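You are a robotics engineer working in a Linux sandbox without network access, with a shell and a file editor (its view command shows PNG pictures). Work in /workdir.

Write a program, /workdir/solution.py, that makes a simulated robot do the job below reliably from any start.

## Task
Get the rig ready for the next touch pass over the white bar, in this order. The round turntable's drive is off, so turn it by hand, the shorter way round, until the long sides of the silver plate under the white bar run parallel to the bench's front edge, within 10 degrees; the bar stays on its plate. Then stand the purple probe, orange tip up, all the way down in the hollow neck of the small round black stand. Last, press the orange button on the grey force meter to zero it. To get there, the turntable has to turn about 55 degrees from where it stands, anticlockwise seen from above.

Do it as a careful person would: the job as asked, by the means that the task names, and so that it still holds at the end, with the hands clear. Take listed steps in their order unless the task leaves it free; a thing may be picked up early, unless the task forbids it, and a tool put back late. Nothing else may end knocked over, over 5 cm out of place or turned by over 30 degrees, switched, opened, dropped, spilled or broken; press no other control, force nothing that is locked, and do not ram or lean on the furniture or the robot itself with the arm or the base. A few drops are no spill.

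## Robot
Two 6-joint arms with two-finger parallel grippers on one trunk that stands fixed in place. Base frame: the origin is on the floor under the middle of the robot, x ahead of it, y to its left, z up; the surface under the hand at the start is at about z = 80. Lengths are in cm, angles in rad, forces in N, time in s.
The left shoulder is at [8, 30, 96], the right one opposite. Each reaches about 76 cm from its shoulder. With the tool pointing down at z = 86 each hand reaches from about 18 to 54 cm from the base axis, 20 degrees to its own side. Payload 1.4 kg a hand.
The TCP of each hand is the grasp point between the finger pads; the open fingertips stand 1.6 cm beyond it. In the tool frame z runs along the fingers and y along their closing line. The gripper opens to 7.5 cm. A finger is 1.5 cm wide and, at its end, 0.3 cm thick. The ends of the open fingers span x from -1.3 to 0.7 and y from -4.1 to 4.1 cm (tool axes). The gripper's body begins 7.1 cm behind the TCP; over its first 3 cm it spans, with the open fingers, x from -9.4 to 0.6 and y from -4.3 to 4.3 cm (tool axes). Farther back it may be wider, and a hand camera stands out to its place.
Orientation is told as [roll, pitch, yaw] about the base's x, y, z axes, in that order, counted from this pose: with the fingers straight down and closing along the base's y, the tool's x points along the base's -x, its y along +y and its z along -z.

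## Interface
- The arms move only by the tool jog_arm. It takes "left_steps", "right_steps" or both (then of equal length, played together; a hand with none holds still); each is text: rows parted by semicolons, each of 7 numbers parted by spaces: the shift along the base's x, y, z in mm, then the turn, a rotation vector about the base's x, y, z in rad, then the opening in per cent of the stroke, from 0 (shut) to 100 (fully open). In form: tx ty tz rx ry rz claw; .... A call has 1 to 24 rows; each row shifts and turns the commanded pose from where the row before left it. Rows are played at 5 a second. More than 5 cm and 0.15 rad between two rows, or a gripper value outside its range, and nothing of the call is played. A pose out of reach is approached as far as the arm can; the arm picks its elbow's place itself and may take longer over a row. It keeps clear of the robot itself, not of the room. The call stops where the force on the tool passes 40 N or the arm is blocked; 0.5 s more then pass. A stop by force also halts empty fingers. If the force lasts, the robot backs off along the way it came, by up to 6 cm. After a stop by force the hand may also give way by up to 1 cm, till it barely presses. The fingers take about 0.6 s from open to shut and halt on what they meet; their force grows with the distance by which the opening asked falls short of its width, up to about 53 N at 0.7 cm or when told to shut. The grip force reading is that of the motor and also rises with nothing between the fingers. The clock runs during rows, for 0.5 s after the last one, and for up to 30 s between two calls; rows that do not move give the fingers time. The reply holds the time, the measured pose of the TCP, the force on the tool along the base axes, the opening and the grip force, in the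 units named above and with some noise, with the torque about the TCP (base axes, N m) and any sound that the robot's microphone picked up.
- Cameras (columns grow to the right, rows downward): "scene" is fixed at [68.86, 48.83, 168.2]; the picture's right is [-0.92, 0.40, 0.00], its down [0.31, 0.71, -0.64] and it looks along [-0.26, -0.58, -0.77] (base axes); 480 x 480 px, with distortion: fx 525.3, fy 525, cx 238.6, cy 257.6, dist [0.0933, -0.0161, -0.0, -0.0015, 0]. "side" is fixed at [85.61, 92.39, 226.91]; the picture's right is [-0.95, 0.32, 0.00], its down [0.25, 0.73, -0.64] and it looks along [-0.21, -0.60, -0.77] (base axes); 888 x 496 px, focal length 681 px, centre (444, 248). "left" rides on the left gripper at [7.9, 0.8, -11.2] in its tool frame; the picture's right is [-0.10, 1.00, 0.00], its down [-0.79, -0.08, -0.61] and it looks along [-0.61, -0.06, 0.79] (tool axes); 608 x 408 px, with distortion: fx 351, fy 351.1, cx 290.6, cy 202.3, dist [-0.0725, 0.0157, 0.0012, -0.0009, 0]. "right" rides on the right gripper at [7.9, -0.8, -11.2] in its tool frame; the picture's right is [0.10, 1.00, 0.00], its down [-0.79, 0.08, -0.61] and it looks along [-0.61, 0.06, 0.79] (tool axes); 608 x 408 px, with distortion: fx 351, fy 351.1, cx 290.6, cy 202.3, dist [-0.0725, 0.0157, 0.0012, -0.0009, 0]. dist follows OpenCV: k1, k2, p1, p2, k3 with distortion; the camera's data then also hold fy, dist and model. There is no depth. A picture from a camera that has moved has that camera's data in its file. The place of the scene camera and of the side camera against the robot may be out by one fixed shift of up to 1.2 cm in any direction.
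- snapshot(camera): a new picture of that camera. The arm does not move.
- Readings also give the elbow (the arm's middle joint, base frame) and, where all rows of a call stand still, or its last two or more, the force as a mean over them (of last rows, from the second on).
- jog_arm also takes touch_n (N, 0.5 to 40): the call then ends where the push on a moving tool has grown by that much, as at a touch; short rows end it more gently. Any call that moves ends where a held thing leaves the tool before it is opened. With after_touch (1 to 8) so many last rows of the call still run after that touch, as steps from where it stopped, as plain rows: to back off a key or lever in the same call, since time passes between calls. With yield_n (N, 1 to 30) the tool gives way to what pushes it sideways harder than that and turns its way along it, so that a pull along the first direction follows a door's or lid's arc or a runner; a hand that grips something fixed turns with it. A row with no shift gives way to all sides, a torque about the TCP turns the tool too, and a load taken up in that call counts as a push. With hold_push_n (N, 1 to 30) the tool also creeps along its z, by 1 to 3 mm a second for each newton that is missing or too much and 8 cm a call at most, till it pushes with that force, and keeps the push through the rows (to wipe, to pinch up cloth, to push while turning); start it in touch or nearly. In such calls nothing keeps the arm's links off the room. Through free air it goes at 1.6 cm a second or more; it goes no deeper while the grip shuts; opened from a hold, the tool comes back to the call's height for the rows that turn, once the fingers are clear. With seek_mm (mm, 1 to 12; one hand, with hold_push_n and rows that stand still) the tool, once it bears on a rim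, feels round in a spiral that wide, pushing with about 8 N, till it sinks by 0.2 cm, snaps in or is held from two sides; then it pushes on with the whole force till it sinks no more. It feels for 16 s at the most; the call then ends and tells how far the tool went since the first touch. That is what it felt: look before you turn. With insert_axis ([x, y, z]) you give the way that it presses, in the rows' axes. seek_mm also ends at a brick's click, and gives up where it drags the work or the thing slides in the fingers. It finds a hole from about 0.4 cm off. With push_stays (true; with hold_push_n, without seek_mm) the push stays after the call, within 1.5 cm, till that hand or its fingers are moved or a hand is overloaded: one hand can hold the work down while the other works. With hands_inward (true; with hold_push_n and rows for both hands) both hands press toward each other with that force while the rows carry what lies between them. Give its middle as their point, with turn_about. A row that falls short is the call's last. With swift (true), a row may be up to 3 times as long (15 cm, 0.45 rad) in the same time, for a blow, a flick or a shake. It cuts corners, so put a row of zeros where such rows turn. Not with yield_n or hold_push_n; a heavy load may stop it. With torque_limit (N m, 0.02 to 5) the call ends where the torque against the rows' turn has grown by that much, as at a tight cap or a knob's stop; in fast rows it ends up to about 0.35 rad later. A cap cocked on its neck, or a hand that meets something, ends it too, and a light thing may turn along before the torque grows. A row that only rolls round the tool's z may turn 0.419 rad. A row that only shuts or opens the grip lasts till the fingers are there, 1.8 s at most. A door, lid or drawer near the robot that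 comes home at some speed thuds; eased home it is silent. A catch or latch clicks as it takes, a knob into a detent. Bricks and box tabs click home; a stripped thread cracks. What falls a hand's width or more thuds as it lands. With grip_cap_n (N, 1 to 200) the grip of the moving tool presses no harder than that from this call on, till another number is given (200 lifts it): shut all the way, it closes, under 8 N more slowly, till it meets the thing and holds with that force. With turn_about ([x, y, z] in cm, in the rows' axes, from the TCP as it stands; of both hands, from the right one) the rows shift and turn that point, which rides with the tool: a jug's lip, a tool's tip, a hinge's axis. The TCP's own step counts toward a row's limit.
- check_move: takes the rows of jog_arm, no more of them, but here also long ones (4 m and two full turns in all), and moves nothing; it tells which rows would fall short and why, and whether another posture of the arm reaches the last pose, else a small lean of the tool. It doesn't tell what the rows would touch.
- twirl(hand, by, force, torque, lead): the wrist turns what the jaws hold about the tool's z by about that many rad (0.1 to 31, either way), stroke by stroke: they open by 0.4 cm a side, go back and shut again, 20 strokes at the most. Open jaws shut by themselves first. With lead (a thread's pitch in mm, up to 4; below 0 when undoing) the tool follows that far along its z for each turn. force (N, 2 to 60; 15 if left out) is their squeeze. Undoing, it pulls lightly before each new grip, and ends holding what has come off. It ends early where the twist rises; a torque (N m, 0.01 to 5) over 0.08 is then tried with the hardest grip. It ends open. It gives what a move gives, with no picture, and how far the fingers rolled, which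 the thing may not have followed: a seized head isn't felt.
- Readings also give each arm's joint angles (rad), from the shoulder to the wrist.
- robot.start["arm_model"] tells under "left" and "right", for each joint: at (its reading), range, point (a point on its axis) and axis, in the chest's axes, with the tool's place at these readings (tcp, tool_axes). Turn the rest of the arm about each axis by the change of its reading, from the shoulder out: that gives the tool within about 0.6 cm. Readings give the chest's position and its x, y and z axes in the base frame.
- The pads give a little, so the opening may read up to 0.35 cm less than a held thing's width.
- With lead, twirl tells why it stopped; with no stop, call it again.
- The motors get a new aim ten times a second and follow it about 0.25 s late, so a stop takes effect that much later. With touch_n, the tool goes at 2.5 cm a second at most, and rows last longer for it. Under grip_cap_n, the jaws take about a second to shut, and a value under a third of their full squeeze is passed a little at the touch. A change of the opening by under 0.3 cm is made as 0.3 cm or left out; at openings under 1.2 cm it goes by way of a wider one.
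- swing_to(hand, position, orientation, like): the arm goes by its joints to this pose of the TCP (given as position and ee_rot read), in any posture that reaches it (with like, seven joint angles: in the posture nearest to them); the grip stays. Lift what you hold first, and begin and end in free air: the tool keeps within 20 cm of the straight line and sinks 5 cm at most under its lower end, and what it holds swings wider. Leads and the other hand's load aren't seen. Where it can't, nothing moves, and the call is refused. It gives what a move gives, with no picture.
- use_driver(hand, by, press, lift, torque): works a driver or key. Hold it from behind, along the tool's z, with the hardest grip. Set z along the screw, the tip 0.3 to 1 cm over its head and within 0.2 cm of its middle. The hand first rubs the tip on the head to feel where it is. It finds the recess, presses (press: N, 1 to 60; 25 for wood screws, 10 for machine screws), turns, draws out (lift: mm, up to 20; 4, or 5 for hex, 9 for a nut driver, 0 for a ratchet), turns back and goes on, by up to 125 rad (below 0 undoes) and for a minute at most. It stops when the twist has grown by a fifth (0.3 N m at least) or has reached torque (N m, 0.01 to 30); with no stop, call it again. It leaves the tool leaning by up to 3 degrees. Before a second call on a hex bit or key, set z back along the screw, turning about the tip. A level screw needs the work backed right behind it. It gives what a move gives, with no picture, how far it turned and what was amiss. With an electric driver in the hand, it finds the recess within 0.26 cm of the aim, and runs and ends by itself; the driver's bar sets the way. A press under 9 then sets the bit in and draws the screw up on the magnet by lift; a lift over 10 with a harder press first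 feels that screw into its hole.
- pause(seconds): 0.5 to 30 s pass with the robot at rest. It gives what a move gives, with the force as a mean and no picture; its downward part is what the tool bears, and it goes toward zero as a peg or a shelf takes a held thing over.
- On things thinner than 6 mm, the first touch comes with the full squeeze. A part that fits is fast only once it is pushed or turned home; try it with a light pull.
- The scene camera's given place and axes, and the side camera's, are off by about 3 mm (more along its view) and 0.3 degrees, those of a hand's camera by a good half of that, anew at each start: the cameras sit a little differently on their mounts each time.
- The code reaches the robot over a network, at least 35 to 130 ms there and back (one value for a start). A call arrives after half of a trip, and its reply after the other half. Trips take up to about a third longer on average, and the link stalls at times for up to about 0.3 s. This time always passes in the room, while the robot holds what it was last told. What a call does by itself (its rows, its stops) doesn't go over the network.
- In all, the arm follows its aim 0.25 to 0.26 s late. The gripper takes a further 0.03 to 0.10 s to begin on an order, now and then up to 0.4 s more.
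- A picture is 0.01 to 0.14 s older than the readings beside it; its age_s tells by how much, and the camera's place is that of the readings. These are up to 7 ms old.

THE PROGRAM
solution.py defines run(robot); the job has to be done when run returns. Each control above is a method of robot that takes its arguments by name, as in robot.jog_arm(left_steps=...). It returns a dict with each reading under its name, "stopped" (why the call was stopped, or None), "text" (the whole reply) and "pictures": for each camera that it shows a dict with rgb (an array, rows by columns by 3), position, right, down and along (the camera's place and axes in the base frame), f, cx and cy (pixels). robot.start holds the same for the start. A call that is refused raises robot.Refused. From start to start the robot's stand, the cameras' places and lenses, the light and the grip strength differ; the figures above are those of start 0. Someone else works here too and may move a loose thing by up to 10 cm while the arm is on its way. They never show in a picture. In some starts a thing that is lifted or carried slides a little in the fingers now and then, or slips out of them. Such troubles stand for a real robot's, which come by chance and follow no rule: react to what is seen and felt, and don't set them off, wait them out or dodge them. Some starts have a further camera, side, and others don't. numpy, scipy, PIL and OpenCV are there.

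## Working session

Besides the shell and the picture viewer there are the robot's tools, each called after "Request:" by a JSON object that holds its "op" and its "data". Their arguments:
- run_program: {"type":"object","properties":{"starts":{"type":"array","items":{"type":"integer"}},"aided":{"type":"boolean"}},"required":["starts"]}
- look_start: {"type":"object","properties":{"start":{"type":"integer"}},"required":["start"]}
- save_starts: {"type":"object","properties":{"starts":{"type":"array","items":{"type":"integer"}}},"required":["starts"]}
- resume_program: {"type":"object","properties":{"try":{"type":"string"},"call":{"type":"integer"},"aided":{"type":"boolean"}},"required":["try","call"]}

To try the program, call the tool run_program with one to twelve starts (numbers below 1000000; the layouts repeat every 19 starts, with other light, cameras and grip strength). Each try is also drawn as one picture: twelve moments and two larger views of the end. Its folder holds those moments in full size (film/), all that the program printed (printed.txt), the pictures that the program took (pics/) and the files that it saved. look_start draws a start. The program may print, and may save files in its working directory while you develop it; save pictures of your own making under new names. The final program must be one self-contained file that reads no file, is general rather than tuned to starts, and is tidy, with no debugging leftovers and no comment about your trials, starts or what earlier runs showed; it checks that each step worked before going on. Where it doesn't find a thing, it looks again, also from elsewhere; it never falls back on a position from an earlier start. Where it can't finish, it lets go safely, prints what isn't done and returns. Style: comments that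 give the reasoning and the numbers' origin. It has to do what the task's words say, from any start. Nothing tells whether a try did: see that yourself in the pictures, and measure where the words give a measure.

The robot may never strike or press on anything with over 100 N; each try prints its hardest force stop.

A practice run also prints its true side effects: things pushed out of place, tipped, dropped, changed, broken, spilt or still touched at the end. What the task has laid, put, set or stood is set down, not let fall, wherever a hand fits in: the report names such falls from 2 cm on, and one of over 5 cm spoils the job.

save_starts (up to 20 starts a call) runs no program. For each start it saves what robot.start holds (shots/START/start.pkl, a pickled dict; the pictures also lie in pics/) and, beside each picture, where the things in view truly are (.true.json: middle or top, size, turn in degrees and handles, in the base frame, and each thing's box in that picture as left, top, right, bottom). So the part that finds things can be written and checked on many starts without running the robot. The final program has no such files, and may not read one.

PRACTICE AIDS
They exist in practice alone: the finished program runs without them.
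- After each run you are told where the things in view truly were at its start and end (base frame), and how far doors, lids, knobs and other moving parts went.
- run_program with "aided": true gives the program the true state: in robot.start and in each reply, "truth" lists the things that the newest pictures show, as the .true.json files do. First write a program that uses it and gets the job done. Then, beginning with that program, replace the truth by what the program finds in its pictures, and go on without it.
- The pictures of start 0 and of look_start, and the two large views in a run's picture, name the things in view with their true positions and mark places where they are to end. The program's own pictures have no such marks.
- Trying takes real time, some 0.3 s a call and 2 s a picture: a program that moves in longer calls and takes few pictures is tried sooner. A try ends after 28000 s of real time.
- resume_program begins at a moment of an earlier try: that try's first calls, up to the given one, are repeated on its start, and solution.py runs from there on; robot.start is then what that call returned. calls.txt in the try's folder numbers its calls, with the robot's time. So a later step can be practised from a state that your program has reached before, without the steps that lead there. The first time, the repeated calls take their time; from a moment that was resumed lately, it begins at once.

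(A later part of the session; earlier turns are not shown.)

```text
truly, at the start (base frame, cm): turntable middle [75.2, 4.7, 90.9], turned to 35.0 degrees (shut 0.0, open 90.0); touch probe middle [38.6, 15.0, 80.8], turned -90.0 degrees; probe stand well top [45.0, -5.0, 80.8], turned -90.0 degrees; tare button middle [62.5, -26.3, 85.2], slid to -0.0 (shut 0.0, open 0.4); rubber tip middle [32.1, 15.0, 80.8], turned -90.0 degrees; log button middle [58.7, -28.5, 85.2], slid to -0.0 (shut 0.0, open 0.4); plus jog button middle [59.2, 32.3, 85.6], slid to -0.0 (shut 0.0, open 0.4); minus jog button middle [59.2, 36.3, 85.6], slid to -0.0 (shut 0.0, open 0.4); unit dial middle [61.3, -35.3, 85.7], turned to -40.0 degrees (shut -40.0, open 40.0); sweep button middle [59.2, 40.7, 85.6], slid to -0.0 (shut 0.0, open 0.4); clear button middle [62.5, -30.7, 85.2], slid to -0.0 (shut 0.0, open 0.4); meter switch middle [61.3, -21.7, 85.7], turned to 60.0 degrees (shut 0.0, open 60.0); stop knob middle [64.3, 29.9, 87.9], slid to 0.0 (shut 0.0, open 0.8); home button middle [59.2, 44.7, 85.6], slid to -0.0 (shut 0.0, open 0.4); probe stand middle [45.0, -5.0, 82.7], turned -90.0 degrees; go button middle [59.2, 48.7, 85.6], slid to -0.0 (shut 0.0, open 0.4)
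truly, at the end (base frame, cm): turntable middle [75.4, 5.0, 90.9], turned to 93.4 degrees (shut 0.0, open 90.0); touch probe middle [44.8, -5.3, 87.2], turned 114.0 degrees; probe stand well top [44.7, -5.1, 80.8], turned -90.0 degrees; tare button middle [62.5, -26.3, 85.2], slid to -0.0 (shut 0.0, open 0.4); sweep button middle [59.2, 40.7, 85.6], slid to -0.0 (shut 0.0, open 0.4); home button middle [59.2, 44.7, 85.6], slid to -0.0 (shut 0.0, open 0.4); go button middle [59.2, 48.7, 85.6], slid to -0.0 (shut 0.0, open 0.4); minus jog button middle [59.2, 36.3, 85.6], slid to -0.0 (shut 0.0, open 0.4); 20 g test weight middle [59.0, -46.3, 81.9], turned -90.0 degrees; plus jog button middle [59.2, 32.3, 85.6], slid to -0.0 (shut 0.0, open 0.4); 50 g test weight middle [59.0, -49.1, 82.2], turned -90.0 degrees; unit dial middle [61.3, -35.3, 85.7], turned to -40.0 degrees (shut -40.0, open 40.0); 100 g test weight middle [59.0, -52.5, 82.6], turned -90.0 degrees; log button middle [58.7, -28.5, 85.2], slid to -0.0 (shut 0.0, open 0.4); weight block middle [59.0, -51.9, 80.8], turned -90.0 degrees; 200 g test weight middle [59.0, -56.5, 83.1], turned -90.0 degrees
truly, parts that move: turntable turns from 0 (shut) to 90 (open) degrees: 35 at the start, 32.5 to 93.4 on the way, 93.4 at the end; tare button slides from 0 (shut) to 4 (open) mm: -0 at the start, -0 to 4 on the way, -0 at the end; log button slides from 0 (shut) to 4 (open) mm: -0 at the start, -0 to -0 on the way, -0 at the end; plus jog button slides from 0 (shut) to 4 (open) mm: -0 at the start, -0 to -0 on the way, -0 at the end; minus jog button slides from 0 (shut) to 4 (open) mm: -0 at the start, -0 to -0 on the way, -0 at the end; unit dial turns from -40 (shut) to 40 (open) degrees: -40 at the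 start, -40 to -40 on the way, -40 at the end; sweep button slides from 0 (shut) to 4 (open) mm: -0 at the start, -0 to -0 on the way, -0 at the end; clear button slides from 0 (shut) to 4 (open) mm: -0 at the start, -0 to -0 on the way, -0 at the end
Done: plate parallel to the front edge, probe in its stand, meter zeroed.

start 1011: the program ran to its end; ended at 164 s after 115 calls; force stops 0; side effects: none; picture: runs/041_start1011/film.png
truly, at the start (base frame, cm): turntable middle [80.2, -0.3, 90.9], turned to 35.0 degrees (shut 0.0, open 90.0); touch probe middle [43.6, 10.0, 80.8], turned -90.0 degrees; probe stand well top [50.0, -10.0, 80.8], turned -90.0 degrees; tare button middle [67.5, -31.3, 85.2], slid to -0.0 (shut 0.0, open 0.4); rubber tip middle [37.1, 10.0, 80.8], turned -90.0 degrees; probe stand middle [50.0, -10.0, 82.7], turned -90.0 degrees; minus jog button middle [64.2, 31.3, 85.6], slid to -0.0 (shut 0.0, open 0.4); plus jog button middle [64.2, 27.3, 85.6], slid to -0.0 (shut 0.0, open 0.4); log button middle [63.7, -33.5, 85.2], slid to -0.0 (shut 0.0, open 0.4); sweep button middle [64.2, 35.7, 85.6], slid to -0.0 (shut 0.0, open 0.4); home button middle [64.2, 39.7, 85.6], slid to -0.0 (shut 0.0, open 0.4); meter switch middle [66.3, -26.7, 85.7], turned to 60.0 degrees (shut 0.0, open 60.0); go button middle [64.2, 43.7, 85.6], slid to -0.0 (shut 0.0, open 0.4); clear button middle [67.5, -35.7, 85.2], slid to -0.0 (shut 0.0, open 0.4); unit dial middle [66.3, -40.3, 85.7], turned to -40.0 degrees (shut -40.0, open 40.0); stop knob middle [69.3, 24.9, 87.9], slid to 0.0 (shut 0.0, open 0.8)
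truly, at the end (base frame, cm): turntable middle [80.4, 0.0, 90.9], turned to 93.2 degrees (shut 0.0, open 90.0); touch probe middle [50.0, -9.8, 87.2], turned -179.0 degrees; probe stand well top [50.0, -10.0, 80.8], turned -90.0 degrees; tare button middle [67.5, -31.3, 85.2], slid to -0.0 (shut 0.0, open 0.4); go button middle [64.2, 43.7, 85.6], slid to -0.0 (shut 0.0, open 0.4); home button middle [64.2, 39.7, 85.6], slid to -0.0 (shut 0.0, open 0.4); log button middle [63.7, -33.5, 85.2], slid to -0.0 (shut 0.0, open 0.4); sweep button middle [64.2, 35.7, 85.6], slid to -0.0 (shut 0.0, open 0.4); unit dial middle [66.3, -40.3, 85.7], turned to -40.0 degrees (shut -40.0, open 40.0); 20 g test weight middle [64.0, -51.3, 81.9], turned -90.0 degrees; minus jog button middle [64.2, 31.3, 85.6], slid to -0.0 (shut 0.0, open 0.4); 50 g test weight middle [64.0, -54.1, 82.2], turned -90.0 degrees; clear button middle [67.5, -35.7, 85.2], slid to -0.0 (shut 0.0, open 0.4); plus jog button middle [64.2, 27.3, 85.6], slid to -0.0 (shut 0.0, open 0.4); 100 g test weight middle [64.0, -57.5, 82.6], turned -90.0 degrees; rubber tip middle [50.0, -9.8, 93.7], turned -179.0 degrees
truly, parts that move: turntable turns from 0 (shut) to 90 (open) degrees: 35 at the start, 34.6 to 93.4 on the way, 93.2 at the end; tare button slides from 0 (shut) to 4 (open) mm: -0 at the start, -0 to 4 on the way, -0 at the end; minus jog button slides from 0 (shut) to 4 (open) mm: -0 at the start, -0 to -0 on the way, -0 at the end; plus jog button slides from 0 (shut) to 4 (open) mm: -0 at the start, -0 to -0 on the way, -0 at the end; log button slides from 0 (shut) to 4 (open) mm: -0 at the start, -0 to -0 on the way, -0 at the end; sweep button slides from 0 (shut) to 4 (open) mm: -0 at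 the start, -0 to -0 on the way, -0 at the end; home button slides from 0 (shut) to 4 (open) mm: -0 at the start, -0 to -0 on the way, -0 at the end; meter switch turns from 0 (shut) to 60 (open) degrees: 60 at the start, 60 to 60 on the way, 60 at the end
Done: plate parallel to the front edge, probe in its stand, meter zeroed.
```

```bash
cd /workdir; ls runs | tail -30; cat runs/041_start1009/calls.txt; cat runs/041_start1009/printed.txt; ls runs/041_start1009 runs/041_start1009/pics
```

```text
038_start501
038_start502
038_start503
038_start504
038_start505
038_start506
038_start507
038_start508
038_start509
038_start510
038_start511
039_start100
039_start131
039_start504
039_start508
040_start100
040_start504
040_start508
041_start1000
041_start1001
041_start1002
041_start1003
041_start1004
041_start1005
041_start1006
041_start1007
041_start1008
041_start1009
041_start1010
041_start1011
1 8.7 s jog_arm
2 12.5 s jog_arm
3 12.6 s snapshot
4 19.0 s jog_arm
5 24.2 s jog_arm
6 24.3 s snapshot
7 30.1 s jog_arm
8 35.5 s jog_arm
9 37.3 s jog_arm
10 38.7 s jog_arm
11 39.6 s jog_arm
12 40.4 s jog_arm
13 41.2 s jog_arm
14 42.0 s jog_arm
15 42.8 s jog_arm
16 43.6 s jog_arm
17 44.4 s jog_arm
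18 45.2 s jog_arm
19 46.0 s jog_arm
20 46.8 s jog_arm
21 48.1 s jog_arm
22 49.3 s jog_arm
23 50.3 s jog_arm
24 51.9 s jog_arm
25 52.0 s snapshot
26 57.8 s jog_arm
27 63.2 s jog_arm
28 63.3 s snapshot
29 69.8 s jog_arm
30 74.5 s jog_arm
31 74.6 s snapshot
32 77.7 s jog_arm
33 79.1 s jog_arm
34 81.0 s jog_arm
35 84.1 s jog_arm
36 87.4 s jog_arm
Not done: turn the turntable, stand the probe, zero the meter, confirm that all still holds (the left arm was stopped on its way).
runs/041_start1009:
calls.txt
film
film.png
pics
printed.txt
solution.py

runs/041_start1009/pics:
000_left.json
000_left.png
000_right.json
000_right.png
000_scene.json
000_scene.png
000_side.json
000_side.png
004_left.json
004_left.png
009_right.json
009_right.png
033_scene.json
033_scene.png
038_right.json
038_right.png
042_left.json
042_left.png
```

```bash
cd /workdir; wc -l src/*; cat src/p5_arm* src/p6_room*
```

```text
     66 src/harness.py
      3 src/mk.sh
    102 src/p1_base.py
    159 src/p2_shapes.py
    151 src/p3_view.py
    178 src/p4_find.py
    225 src/p5_arm.py
    192 src/p6_room.py
    126 src/p7_turn.py
    272 src/p8_probe.py
     75 src/p9_run.py
      0 src/x
   1549 total
# ---------------------------------------------------------------- the arms
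# Link sizes and joint ranges are those of robot.start["arm_model"].

UPPER_ARM, FOREARM, WRIST_LINK = 26.4, np.array([-6, 0, 24.5]), 7.4
WRIST_TO_TCP = np.array([4.4, 0, 16.625])
ELBOW_CRANK = np.arctan2(-FOREARM[0], FOREARM[2])
# The elbow is kept 0.36 rad short of straight: any straighter, and the hand sinks by 3 cm.
JOINT_LOW = np.array([-2.58, -1.535, ELBOW_CRANK + 0.36, -1.535, -1.535, -2.059])
JOINT_HIGH = np.array([2.58, 2.059, 3.054, 1.535, 1.535, 2.059])
CM_PER_RAD = 14.0  # the reach that a rad of the elbow makes when it is well bent
DOWN = np.diag([-1.0, 1.0, -1.0])  # tool axes with the fingers straight down
FINGERTIP = np.array([0.65, 0, 1.6])  # the corner that is lowest when the hand leans
CAMERA = np.array([7.9, 0, -11.2])
STROKE = 7.5


class Slipped(Failed):
    """The probe has left the fingers."""


def tool_axes(bearing, lean):
    """Fingers leaning from straight down toward a bearing, the camera behind them."""
    return about(2, bearing) @ about(1, -lean) @ DOWN


def placed(axes, point, at):
    """The hand pose that puts a point of the tool frame at a place."""
    return Pose(at - axes @ point, axes)


def inverse(base, pose):
    """The joint angles for a hand pose; one beyond reach gives a straight elbow."""
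    wrist = pose.at - pose.axes @ WRIST_TO_TCP - base
    swing = heading(wrist)
    axes = about(2, -swing) @ pose.axes
    yaw = np.arcsin(np.clip(axes[1, 2], -1, 1))
    pitch = np.arctan2(axes[0, 2], axes[2, 2]) % (2 * np.pi)
    roll = heading((about(1, pitch) @ about(0, -yaw)).T @ axes[:, 0])
    out = length(flat(wrist)) - 2 - WRIST_LINK * np.sin(pitch)
    up = wrist[2] - WRIST_LINK * np.cos(pitch)
    fore = length(FOREARM)
    bend = np.arccos(np.clip((out ** 2 + up ** 2 - UPPER_ARM ** 2 - fore ** 2) / (2 * UPPER_ARM * fore), -1, 1))
    shoulder = np.arctan2(out, up) - np.arctan2(fore * np.sin(bend), UPPER_ARM + fore * np.cos(bend))
    elbow = bend + ELBOW_CRANK
    return np.array([swing, shoulder, elbow, pitch - shoulder - elbow, yaw, roll])


def stretch(elbow):
    """The distance from shoulder to wrist."""
    return length(UPPER_ARM * Z + about(1, elbow) @ FOREARM)


def forward(base, joints):
    """The hand's pose, and the places of the shoulder, the elbow and the wrist's two hinges."""
    axes = about(2, joints[0])
    points = [base + axes @ (2 * X)]
    for angle, part in zip(joints[1:4], (UPPER_ARM * Z, FOREARM, WRIST_LINK * Z)):
        axes = axes @ about(1, angle)
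        points.append(points[-1] + axes @ part)
    axes = axes @ about(0, -joints[4]) @ about(2, joints[5])
    return Pose(points[-1] + axes @ WRIST_TO_TCP, axes), np.array(points)


class Arm:
    """One arm, with its poses corrected for what the wrist's three joints read wrong.

    Moves are sent as steps from the measured pose, so the sag is carried along.
    """

    def __init__(self, link, name):
        self.link, self.name = link, name
        self.side = 1 if name == "left" else -1
        self.told_base = self.base = np.array([6, 30 * self.side, 96.0])
        self.home = inverse(self.base, link.hands[name])
        self.offsets = np.zeros(6)  # true joint angles less the readings
        self.excess = np.zeros(3)  # what was sent in vain against something that the hand touches
        self.claw = 100
        self.held = None  # the probe's pose in the tool frame

    @property
    def pose(self):
        return self.pose_at(inverse(self.told_base, self.link.hands[self.name]) + self.offsets)

    @property
    def fingertip(self):
        return self.pose.at + self.pose.axes @ FINGERTIP

    @property
    def probe(self):
        return compose(self.pose, self.held)

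    @property
    def width(self):
        return self.link.widths[self.name]

    def joints(self, pose):
        return inverse(self.base, pose)

    def pose_at(self, joints):
        return forward(self.base, joints)[0]

    def learn(self, thing, level):
        """Correct the wrist so that the `level` axes of a thing just seen come out horizontal.

        Returns the thing's pose as it then appears.
        """
        before = self.pose
        joints = self.joints(before)
        hinges = [turn_between(before.axes, self.pose_at(joints + 0.01 * e).axes) / 0.01 for e in np.eye(6)[3:]]
        directions = thing.axes.T[level]
        slope = np.cross(directions, Z) @ np.transpose(hinges)
        # The 0.05 weighs a degree of error in the picture against 4.5 degrees in the joints.
        self.offsets[3:] -= slope.T @ np.linalg.solve(slope @ slope.T + 0.05 * np.eye(len(level)), directions[:, 2])
        # In the home pose the fingertips lie within millimetres of their reading, however they lean.
        told, turned = (forward(self.told_base, self.home + offsets)[0] for offsets in (0, self.offsets))
        self.base = self.told_base + told.at - turned.at
        return compose(self.pose, relative(before, thing))

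    def ease(self, *poses):
        """The least distance in rad of any joint from its limit, over these poses."""
        joints = np.array([self.joints(pose) for pose in poses]) - self.offsets
        margins = np.minimum(joints - JOINT_LOW, JOINT_HIGH - joints)
        # A nearly straight elbow gains little reach by a rad, so the reach left counts too.
        return min(margins.min(), (stretch(JOINT_LOW[2]) - stretch(joints[:, 2].min())) / CM_PER_RAD)

    def spheres(self, joints, opening=None):
        """Balls (x, y, z, radius) that enclose the arm; the two fingertips come first."""
        pose, (_, elbow, pitch, yaw) = forward(self.base, joints)
        half = (self.width if opening is None else opening) / 2
        fingers = ((-0.2, half + 0.2, 0.9, 1.0), (-2.0, half + 0.3, -3.5, 2.6),
                   (-2.0, half / 2 + 1.5, -8.5, 3.4), (-7.0, half / 2 + 1.5, -8.5, 3.4))
        balls = [(x, side * y, z, radius) for x, y, z, radius in fingers for side in (1, -1)]
        balls += [(-4.4, 0, -13, 4), (3.5, 0, -12, 1.8), (*CAMERA, 2.4)]  # motor, camera arm, camera
        if self.held is not None:
            balls += [(*(self.held.at + s * self.held.axes[:, 2]), PROBE_RADIUS) for s in np.linspace(0.8, 13.2, 6)]
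        balls = np.array(balls)
        balls[:, :3] = pose.at + balls[:, :3] @ pose.axes.T
        links = np.vstack([np.linspace(elbow, pitch, 5), yaw])
        return np.vstack([balls, np.column_stack([links, np.full(len(links), 4.2)])])

    def play(self, steps):
        """Send rows of shift and turn. Tells whether all of them were played."""
        rows = [" ".join(f"{v:.4f}" for v in (*10 * step[:3], *step[3:], self.claw)) for step in steps]
        stopped = self.link.jog(self.name, rows)
        if self.held is not None and ("left the tool" in (stopped or "") or self.width < 0.7):
            self.held = None
            raise Slipped("the probe slipped out of the fingers")
        if stopped:
            self.excess = np.zeros(3)  # after a stop the command starts anew from the measured pose
        return not stopped

    def glide(self, way, speed=3.5):
        """Follow way(0) to way(1) at up to `speed` cm a row. The arm is springy, so ease in and out."""
        for count in range(1, 25):
            k = np.arange(count + 1) / count
            told = [forward(self.told_base, self.joints(way(s)) - self.offsets)[0] for s in k * k * (3 - 2 * k)]
            steps = np.array([(*(b.at - a.at), *turn_between(a.axes, b.axes)) for a, b in zip(told, told[1:])])
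            jerks = np.diff(steps[:, :3], axis=0, prepend=0, append=0)
            if length(steps[:, :3]).max() < speed and length(steps[:, 3:]).max() < 0.14 and length(jerks).max() < 1:
                return self.play(steps)
        return self.glide(lambda s: way(s / 2), speed) and self.glide(lambda s: way((1 + s) / 2), speed)

    def line(self, goal):
        start = self.pose
        spin = turn_between(start.axes, goal.axes)
        return self.glide(lambda s: Pose(start.at + s * (goal.at - start.at), turn(s * spin) @ start.axes), 2.0)

    def shift(self, by):
        return self.line(shifted(self.pose, by))

    def miss(self, goal):
        """The shift that brings the working point, fingertip or probe's butt, to where `goal` has it."""
        now, point = self.pose, FINGERTIP if self.held is None else self.held.at
        return goal.at - now.at + (goal.axes - now.axes) @ point

    def settle(self, goal, tolerance, tries):
        """Go to a pose and send what friction left undone, till the reading agrees."""
        for _ in range(tries):
            aligned = length(turn_between(self.pose.axes, goal.axes)) < 0.02
            if aligned and length(self.miss(goal)) < tolerance:
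                break
            if not (self.shift(self.miss(goal)) if aligned else self.line(goal)):
                raise Failed(f"the {self.name} arm was stopped on its way")

    def lower(self, goal, push, beyond, step):
        """Sink to the pose where a touch is due, and up to `beyond` past it. Tells whether it touched.

        The force readings are mostly friction, so a touch is told from the hand
        falling behind its orders; it ends `push` cm behind. Every step also sends
        the sideways error, since a pressed arm creeps outward.
        """
        for _ in range(60):
            before, miss = self.pose.at, self.miss(goal)
            order = flat(miss) - step * Z
            if miss[2] > beyond or not self.shift(order):
                break
            moved = self.pose.at - before
            moved[2] = min(moved[2], 0)  # a jerk upward comes from a sticking joint, and is no push
            self.excess = self.excess + order - moved if -moved[2] < 0.6 * step else np.zeros(3)
            # Friction alone can swallow 1.1 cm where the joints turn back.
            if -moved[2] < 0.3 * step and -self.excess[2] > (push if miss[2] > -0.8 else max(push, 1.4)):
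                return True
        return False

    def relax(self, share=1.0):
        """Take back that share of the push."""
        back, self.excess = -share * self.excess, (1 - share) * self.excess
        if length(back) > 0.05:
            self.shift(back)

    def rise(self, height):
        """Go straight up; friction swallows part of it, so by the reading."""
        top = self.pose.at[2] + height
        self.relax()
        for _ in range(3):
            missing = top - self.pose.at[2]
            if missing > 0.2 * height:
                self.shift(missing * Z)

    def grip(self, opening):
        """Open to so many cm; 0 shuts with full force."""
        self.claw = 100 * opening / STROKE
        self.play(np.zeros((4, 6)))


# ---------------------------------------------------------------- looking and getting about

HANDS = ("left", "right")


class Link:
    """The robot and its newest readings."""

    def __init__(self, robot):
        self.robot = robot
        self.clicks = 0
        self.note(robot.start)
        self.pictures = dict(robot.start["pictures"])  # good until an arm moves
        self.fixed = [name for name in ("scene", "side") if name in self.pictures]
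        self.mounts = {name: relative(self.hands[name], camera_pose(self.picture(name))) for name in HANDS}

    def note(self, reading):
        self.hands = {name: Pose(np.array(reading[name + "_position"], float),
                                 Rotation.from_euler("xyz", reading[name + "_ee_rot"]).as_matrix() @ DOWN)
                      for name in HANDS}
        self.widths = {name: reading[name + "_width"] for name in HANDS}
        self.clicks += "click" in str(reading.get("heard", ""))

    def jog(self, hand, rows):
        reading = self.robot.jog_arm(**{hand + "_steps": ";".join(rows)})
        self.note(reading)
        self.pictures = {}
        return reading["stopped"]

    def picture(self, camera):
        if camera not in self.pictures:
            self.pictures[camera] = self.robot.snapshot(camera=camera)["pictures"][camera]
        return self.pictures[camera]

    def hand_picture(self, name):
        """The arm may have crept since its last reading; the camera's place tells where to."""
        self.hands[name] = hand_for(self.mounts[name], camera_pose(self.picture(name)))
        return self.picture(name)


class Room:
    """Where things were last seen, and ways for the arms between them."""

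    def __init__(self, robot):
        self.link = Link(robot)
        self.arms = [Arm(self.link, name) for name in HANDS]
        self.parked = set()
        self.table = self.stand = None
        self.front = None  # the heading of the bench's front edge
        self.sunk_at = None  # where the probe's butt last sank below the stand's mouth
        self.probe_stands = False

    def other(self, arm):
        return self.arms[1 - self.arms.index(arm)]

    def hand_view(self, arm):
        """The hand's picture, less what its fingers and the probe in them hide."""
        picture = self.link.hand_picture(arm.name)
        hand = arm.pose
        view = View(picture, compose(hand, self.link.mounts[arm.name]), on_hand=True)
        hulls = [grid([-9.4, 1.2], [-5.5, 5.5], [-6.7, -9.5]).reshape(-1, 3)]
        half = arm.width / 2 + 0.1  # the pads give, so the opening reads small
        # A finger's corners, as (x, z, thickness), from the tip to the root.
        corners = ((0.75, 1.7, 0.3), (-1.3, 1.7, 0.3), (0.75, -4.5, 2.2), (0.75, -7.1, 2.4), (-9.4, -7.1, 2.4))
        for side in (1, -1):
            hulls.append(np.array([(x, side * (half + y), z) for x, z, thick in corners for y in (0, thick)]))
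        if arm.held is not None:
            arm.held = find_held_probe(view, hand, arm.held) or arm.held
            ring = (PROBE_RADIUS + 0.05) * toward(rad(np.arange(0, 360, 20)))
            hulls.append(arm.held.at + np.vstack([ring, ring + PROBE_LENGTH * Z]) @ arm.held.axes.T)
        for points in hulls:
            view.hide(hand.at + points @ hand.axes.T)
        return view

    def hand_look(self, arm, finder, level=UPRIGHT):
        """Find a thing with the hand's camera and correct the wrist by its tilt.

        A fit leans toward its guess, so a large correction is followed by a second fit.
        """
        for _ in range(3):
            found = finder(self.hand_view(arm))
            if found is None:
                return None
            tilt = length(found.axes[2, level])
            found = arm.learn(found, level)
            if tilt < rad(2):
                break
        return found

    def fixed_look(self, finder):
        for camera in self.link.fixed:
            picture = self.link.picture(camera)
            found = finder(View(picture, camera_pose(picture), on_hand=False))
            if found is not None:
                return found
        return None

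    def locate(self, name, finder, spots, distance, level=UPRIGHT):
        """Ask the fixed cameras, again with the arms drawn back, then look with a free hand."""
        found = self.fixed_look(finder)
        free = [arm for arm in self.arms if arm.held is None]
        if found is None and not self.parked.issuperset(free):
            for arm in free:
                self.park(arm)
            found = self.fixed_look(finder)
        for spot in spots:
            for arm in sorted(free, key=lambda arm: length(spot - arm.base)):
                if found is None and self.face(arm, spot, distance):
                    found = self.hand_look(arm, finder, level)
                    break
        if found is None:
            raise Failed(f"the {name} was not found")
        return found

    def face(self, arm, spot, distance):
        """Go to the steepest pose that has the spot in the free part of the hand's picture, if any."""
        sight = unit(np.array([-0.38, 0, 0.93]))  # in the tool frame, just past the fingertips
        for lean in rad(np.arange(10, 61, 5)):
            pose = placed(tool_axes(heading(spot - arm.base), lean), CAMERA + distance * sight, spot)
            # Until the wrist is corrected, the hand may be 3 cm from where it reads.
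            if arm.ease(pose) > 0.1 and self.clearance(arm, arm.joints(pose)) > 3:
                self.travel(arm, pose)
                return True
        return False

    def clearance(self, arm, joints, opening=None, apart_from=()):
        """The arm's least distance from things; "fingertips", "bench", "stand" and "other" can be left out."""
        balls = arm.spheres(joints, opening)[2 if "fingertips" in apart_from else 0:]
        at, radii = balls[:, :3], balls[:, 3]
        # Keep over the bench by the stand's height, since someone may have moved the stand.
        gaps = [] if "bench" in apart_from else [at[:, 2] - BENCH - STAND_TOP]

        def obstacle(sideways, top):
            gaps.append(np.hypot(np.maximum(sideways, 0), np.maximum(at[:, 2] - top, 0)))

        def post(middle, radius, top):
            obstacle(length(flat(at - middle)) - radius, top)

        if self.table is None:
            obstacle(58 - at[:, 0], DISC_TOP + RIDGE_TOP)  # the back of the bench is still unknown
        else:
            post(self.table.at, DISC_RADIUS, DISC_TOP)
            post(self.table.at - PLATE_SHIFT * self.table.axes[:, 1], np.hypot(*PLATE_HALF), DISC_TOP + RIDGE_TOP)
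            # The meter and the controller flank the turntable; their knobs stand 8.5 cm high.
            offset = at - self.table.at
            obstacle(np.hypot(np.maximum(-21 - offset[:, 0], 0), np.maximum(20 - abs(offset[:, 1]), 0)), BENCH + 8.5)
        if self.stand is not None and "stand" not in apart_from:
            post(self.stand.at, STAND_RADIUS, BENCH + BRIM_TOP)
            post(self.stand.at, NECK_RADIUS, BENCH + (WELL_FLOOR + PROBE_LENGTH if self.probe_stands else STAND_TOP))
        if "other" not in apart_from:
            other = self.other(arm)
            others = other.spheres(other.joints(other.pose))
            gaps.append(np.min(length(at[:, None] - others[:, :3]) - others[:, 3], 1))
        return np.min(np.array(gaps) - radii)

    def travel(self, arm, goal):
        """Go to a pose, the other arm out of the way."""
        if self.other(arm).held is None:
            self.park(self.other(arm))
        self.parked.discard(arm)
        self.swing(arm, goal)

    def park(self, arm):
        """Up and out beside the shoulder, clear of the bench and of the other arm."""
        if arm not in self.parked:
            self.swing(arm, Pose(np.array([34, 43 * arm.side, 98.0]), tool_axes(rad(25) * arm.side, rad(15))))
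            self.parked.add(arm)

    def swing(self, arm, goal):
        """Go by the joints. A stop means that something is in the way after all, so try again higher up."""
        for margin in (2.5, 4.5, 6.5):
            arm.relax()
            stops = self.route(arm, goal, margin)
            if all(arm.glide(lambda s: arm.pose_at(a + s * (b - a))) for a, b in zip(stops, stops[1:])):
                return
            arm.rise(3)
        raise Failed(f"the {arm.name} arm was stopped on its way")

    def route(self, arm, goal, margin):
        """Postures to pass, with the shoulder raised at both ends as far as the room needs."""
        first, last = arm.joints(arm.pose), arm.joints(goal)
        needed = min(margin, self.clearance(arm, first) - 0.3, self.clearance(arm, last) - 0.3)
        for lift in (0, 0.1, 0.2, 0.35, 0.5, 0.7):
            raised = lift * np.eye(6)[1]
            stops = [first, first - raised, last - raised, last] if lift else [first, last]
            # 0.04 rad are under 3 cm at the fingertips.
            checks = [np.linspace(a, b, int(np.abs(b - a).max() / 0.04) + 2) for a, b in zip(stops, stops[1:])]
            if all(self.clearance(arm, joints) >= needed for joints in np.vstack(checks)):
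                return stops
        raise Failed(f"there is no clear way for the {arm.name} arm")

wc: src/x: Is a directory
```

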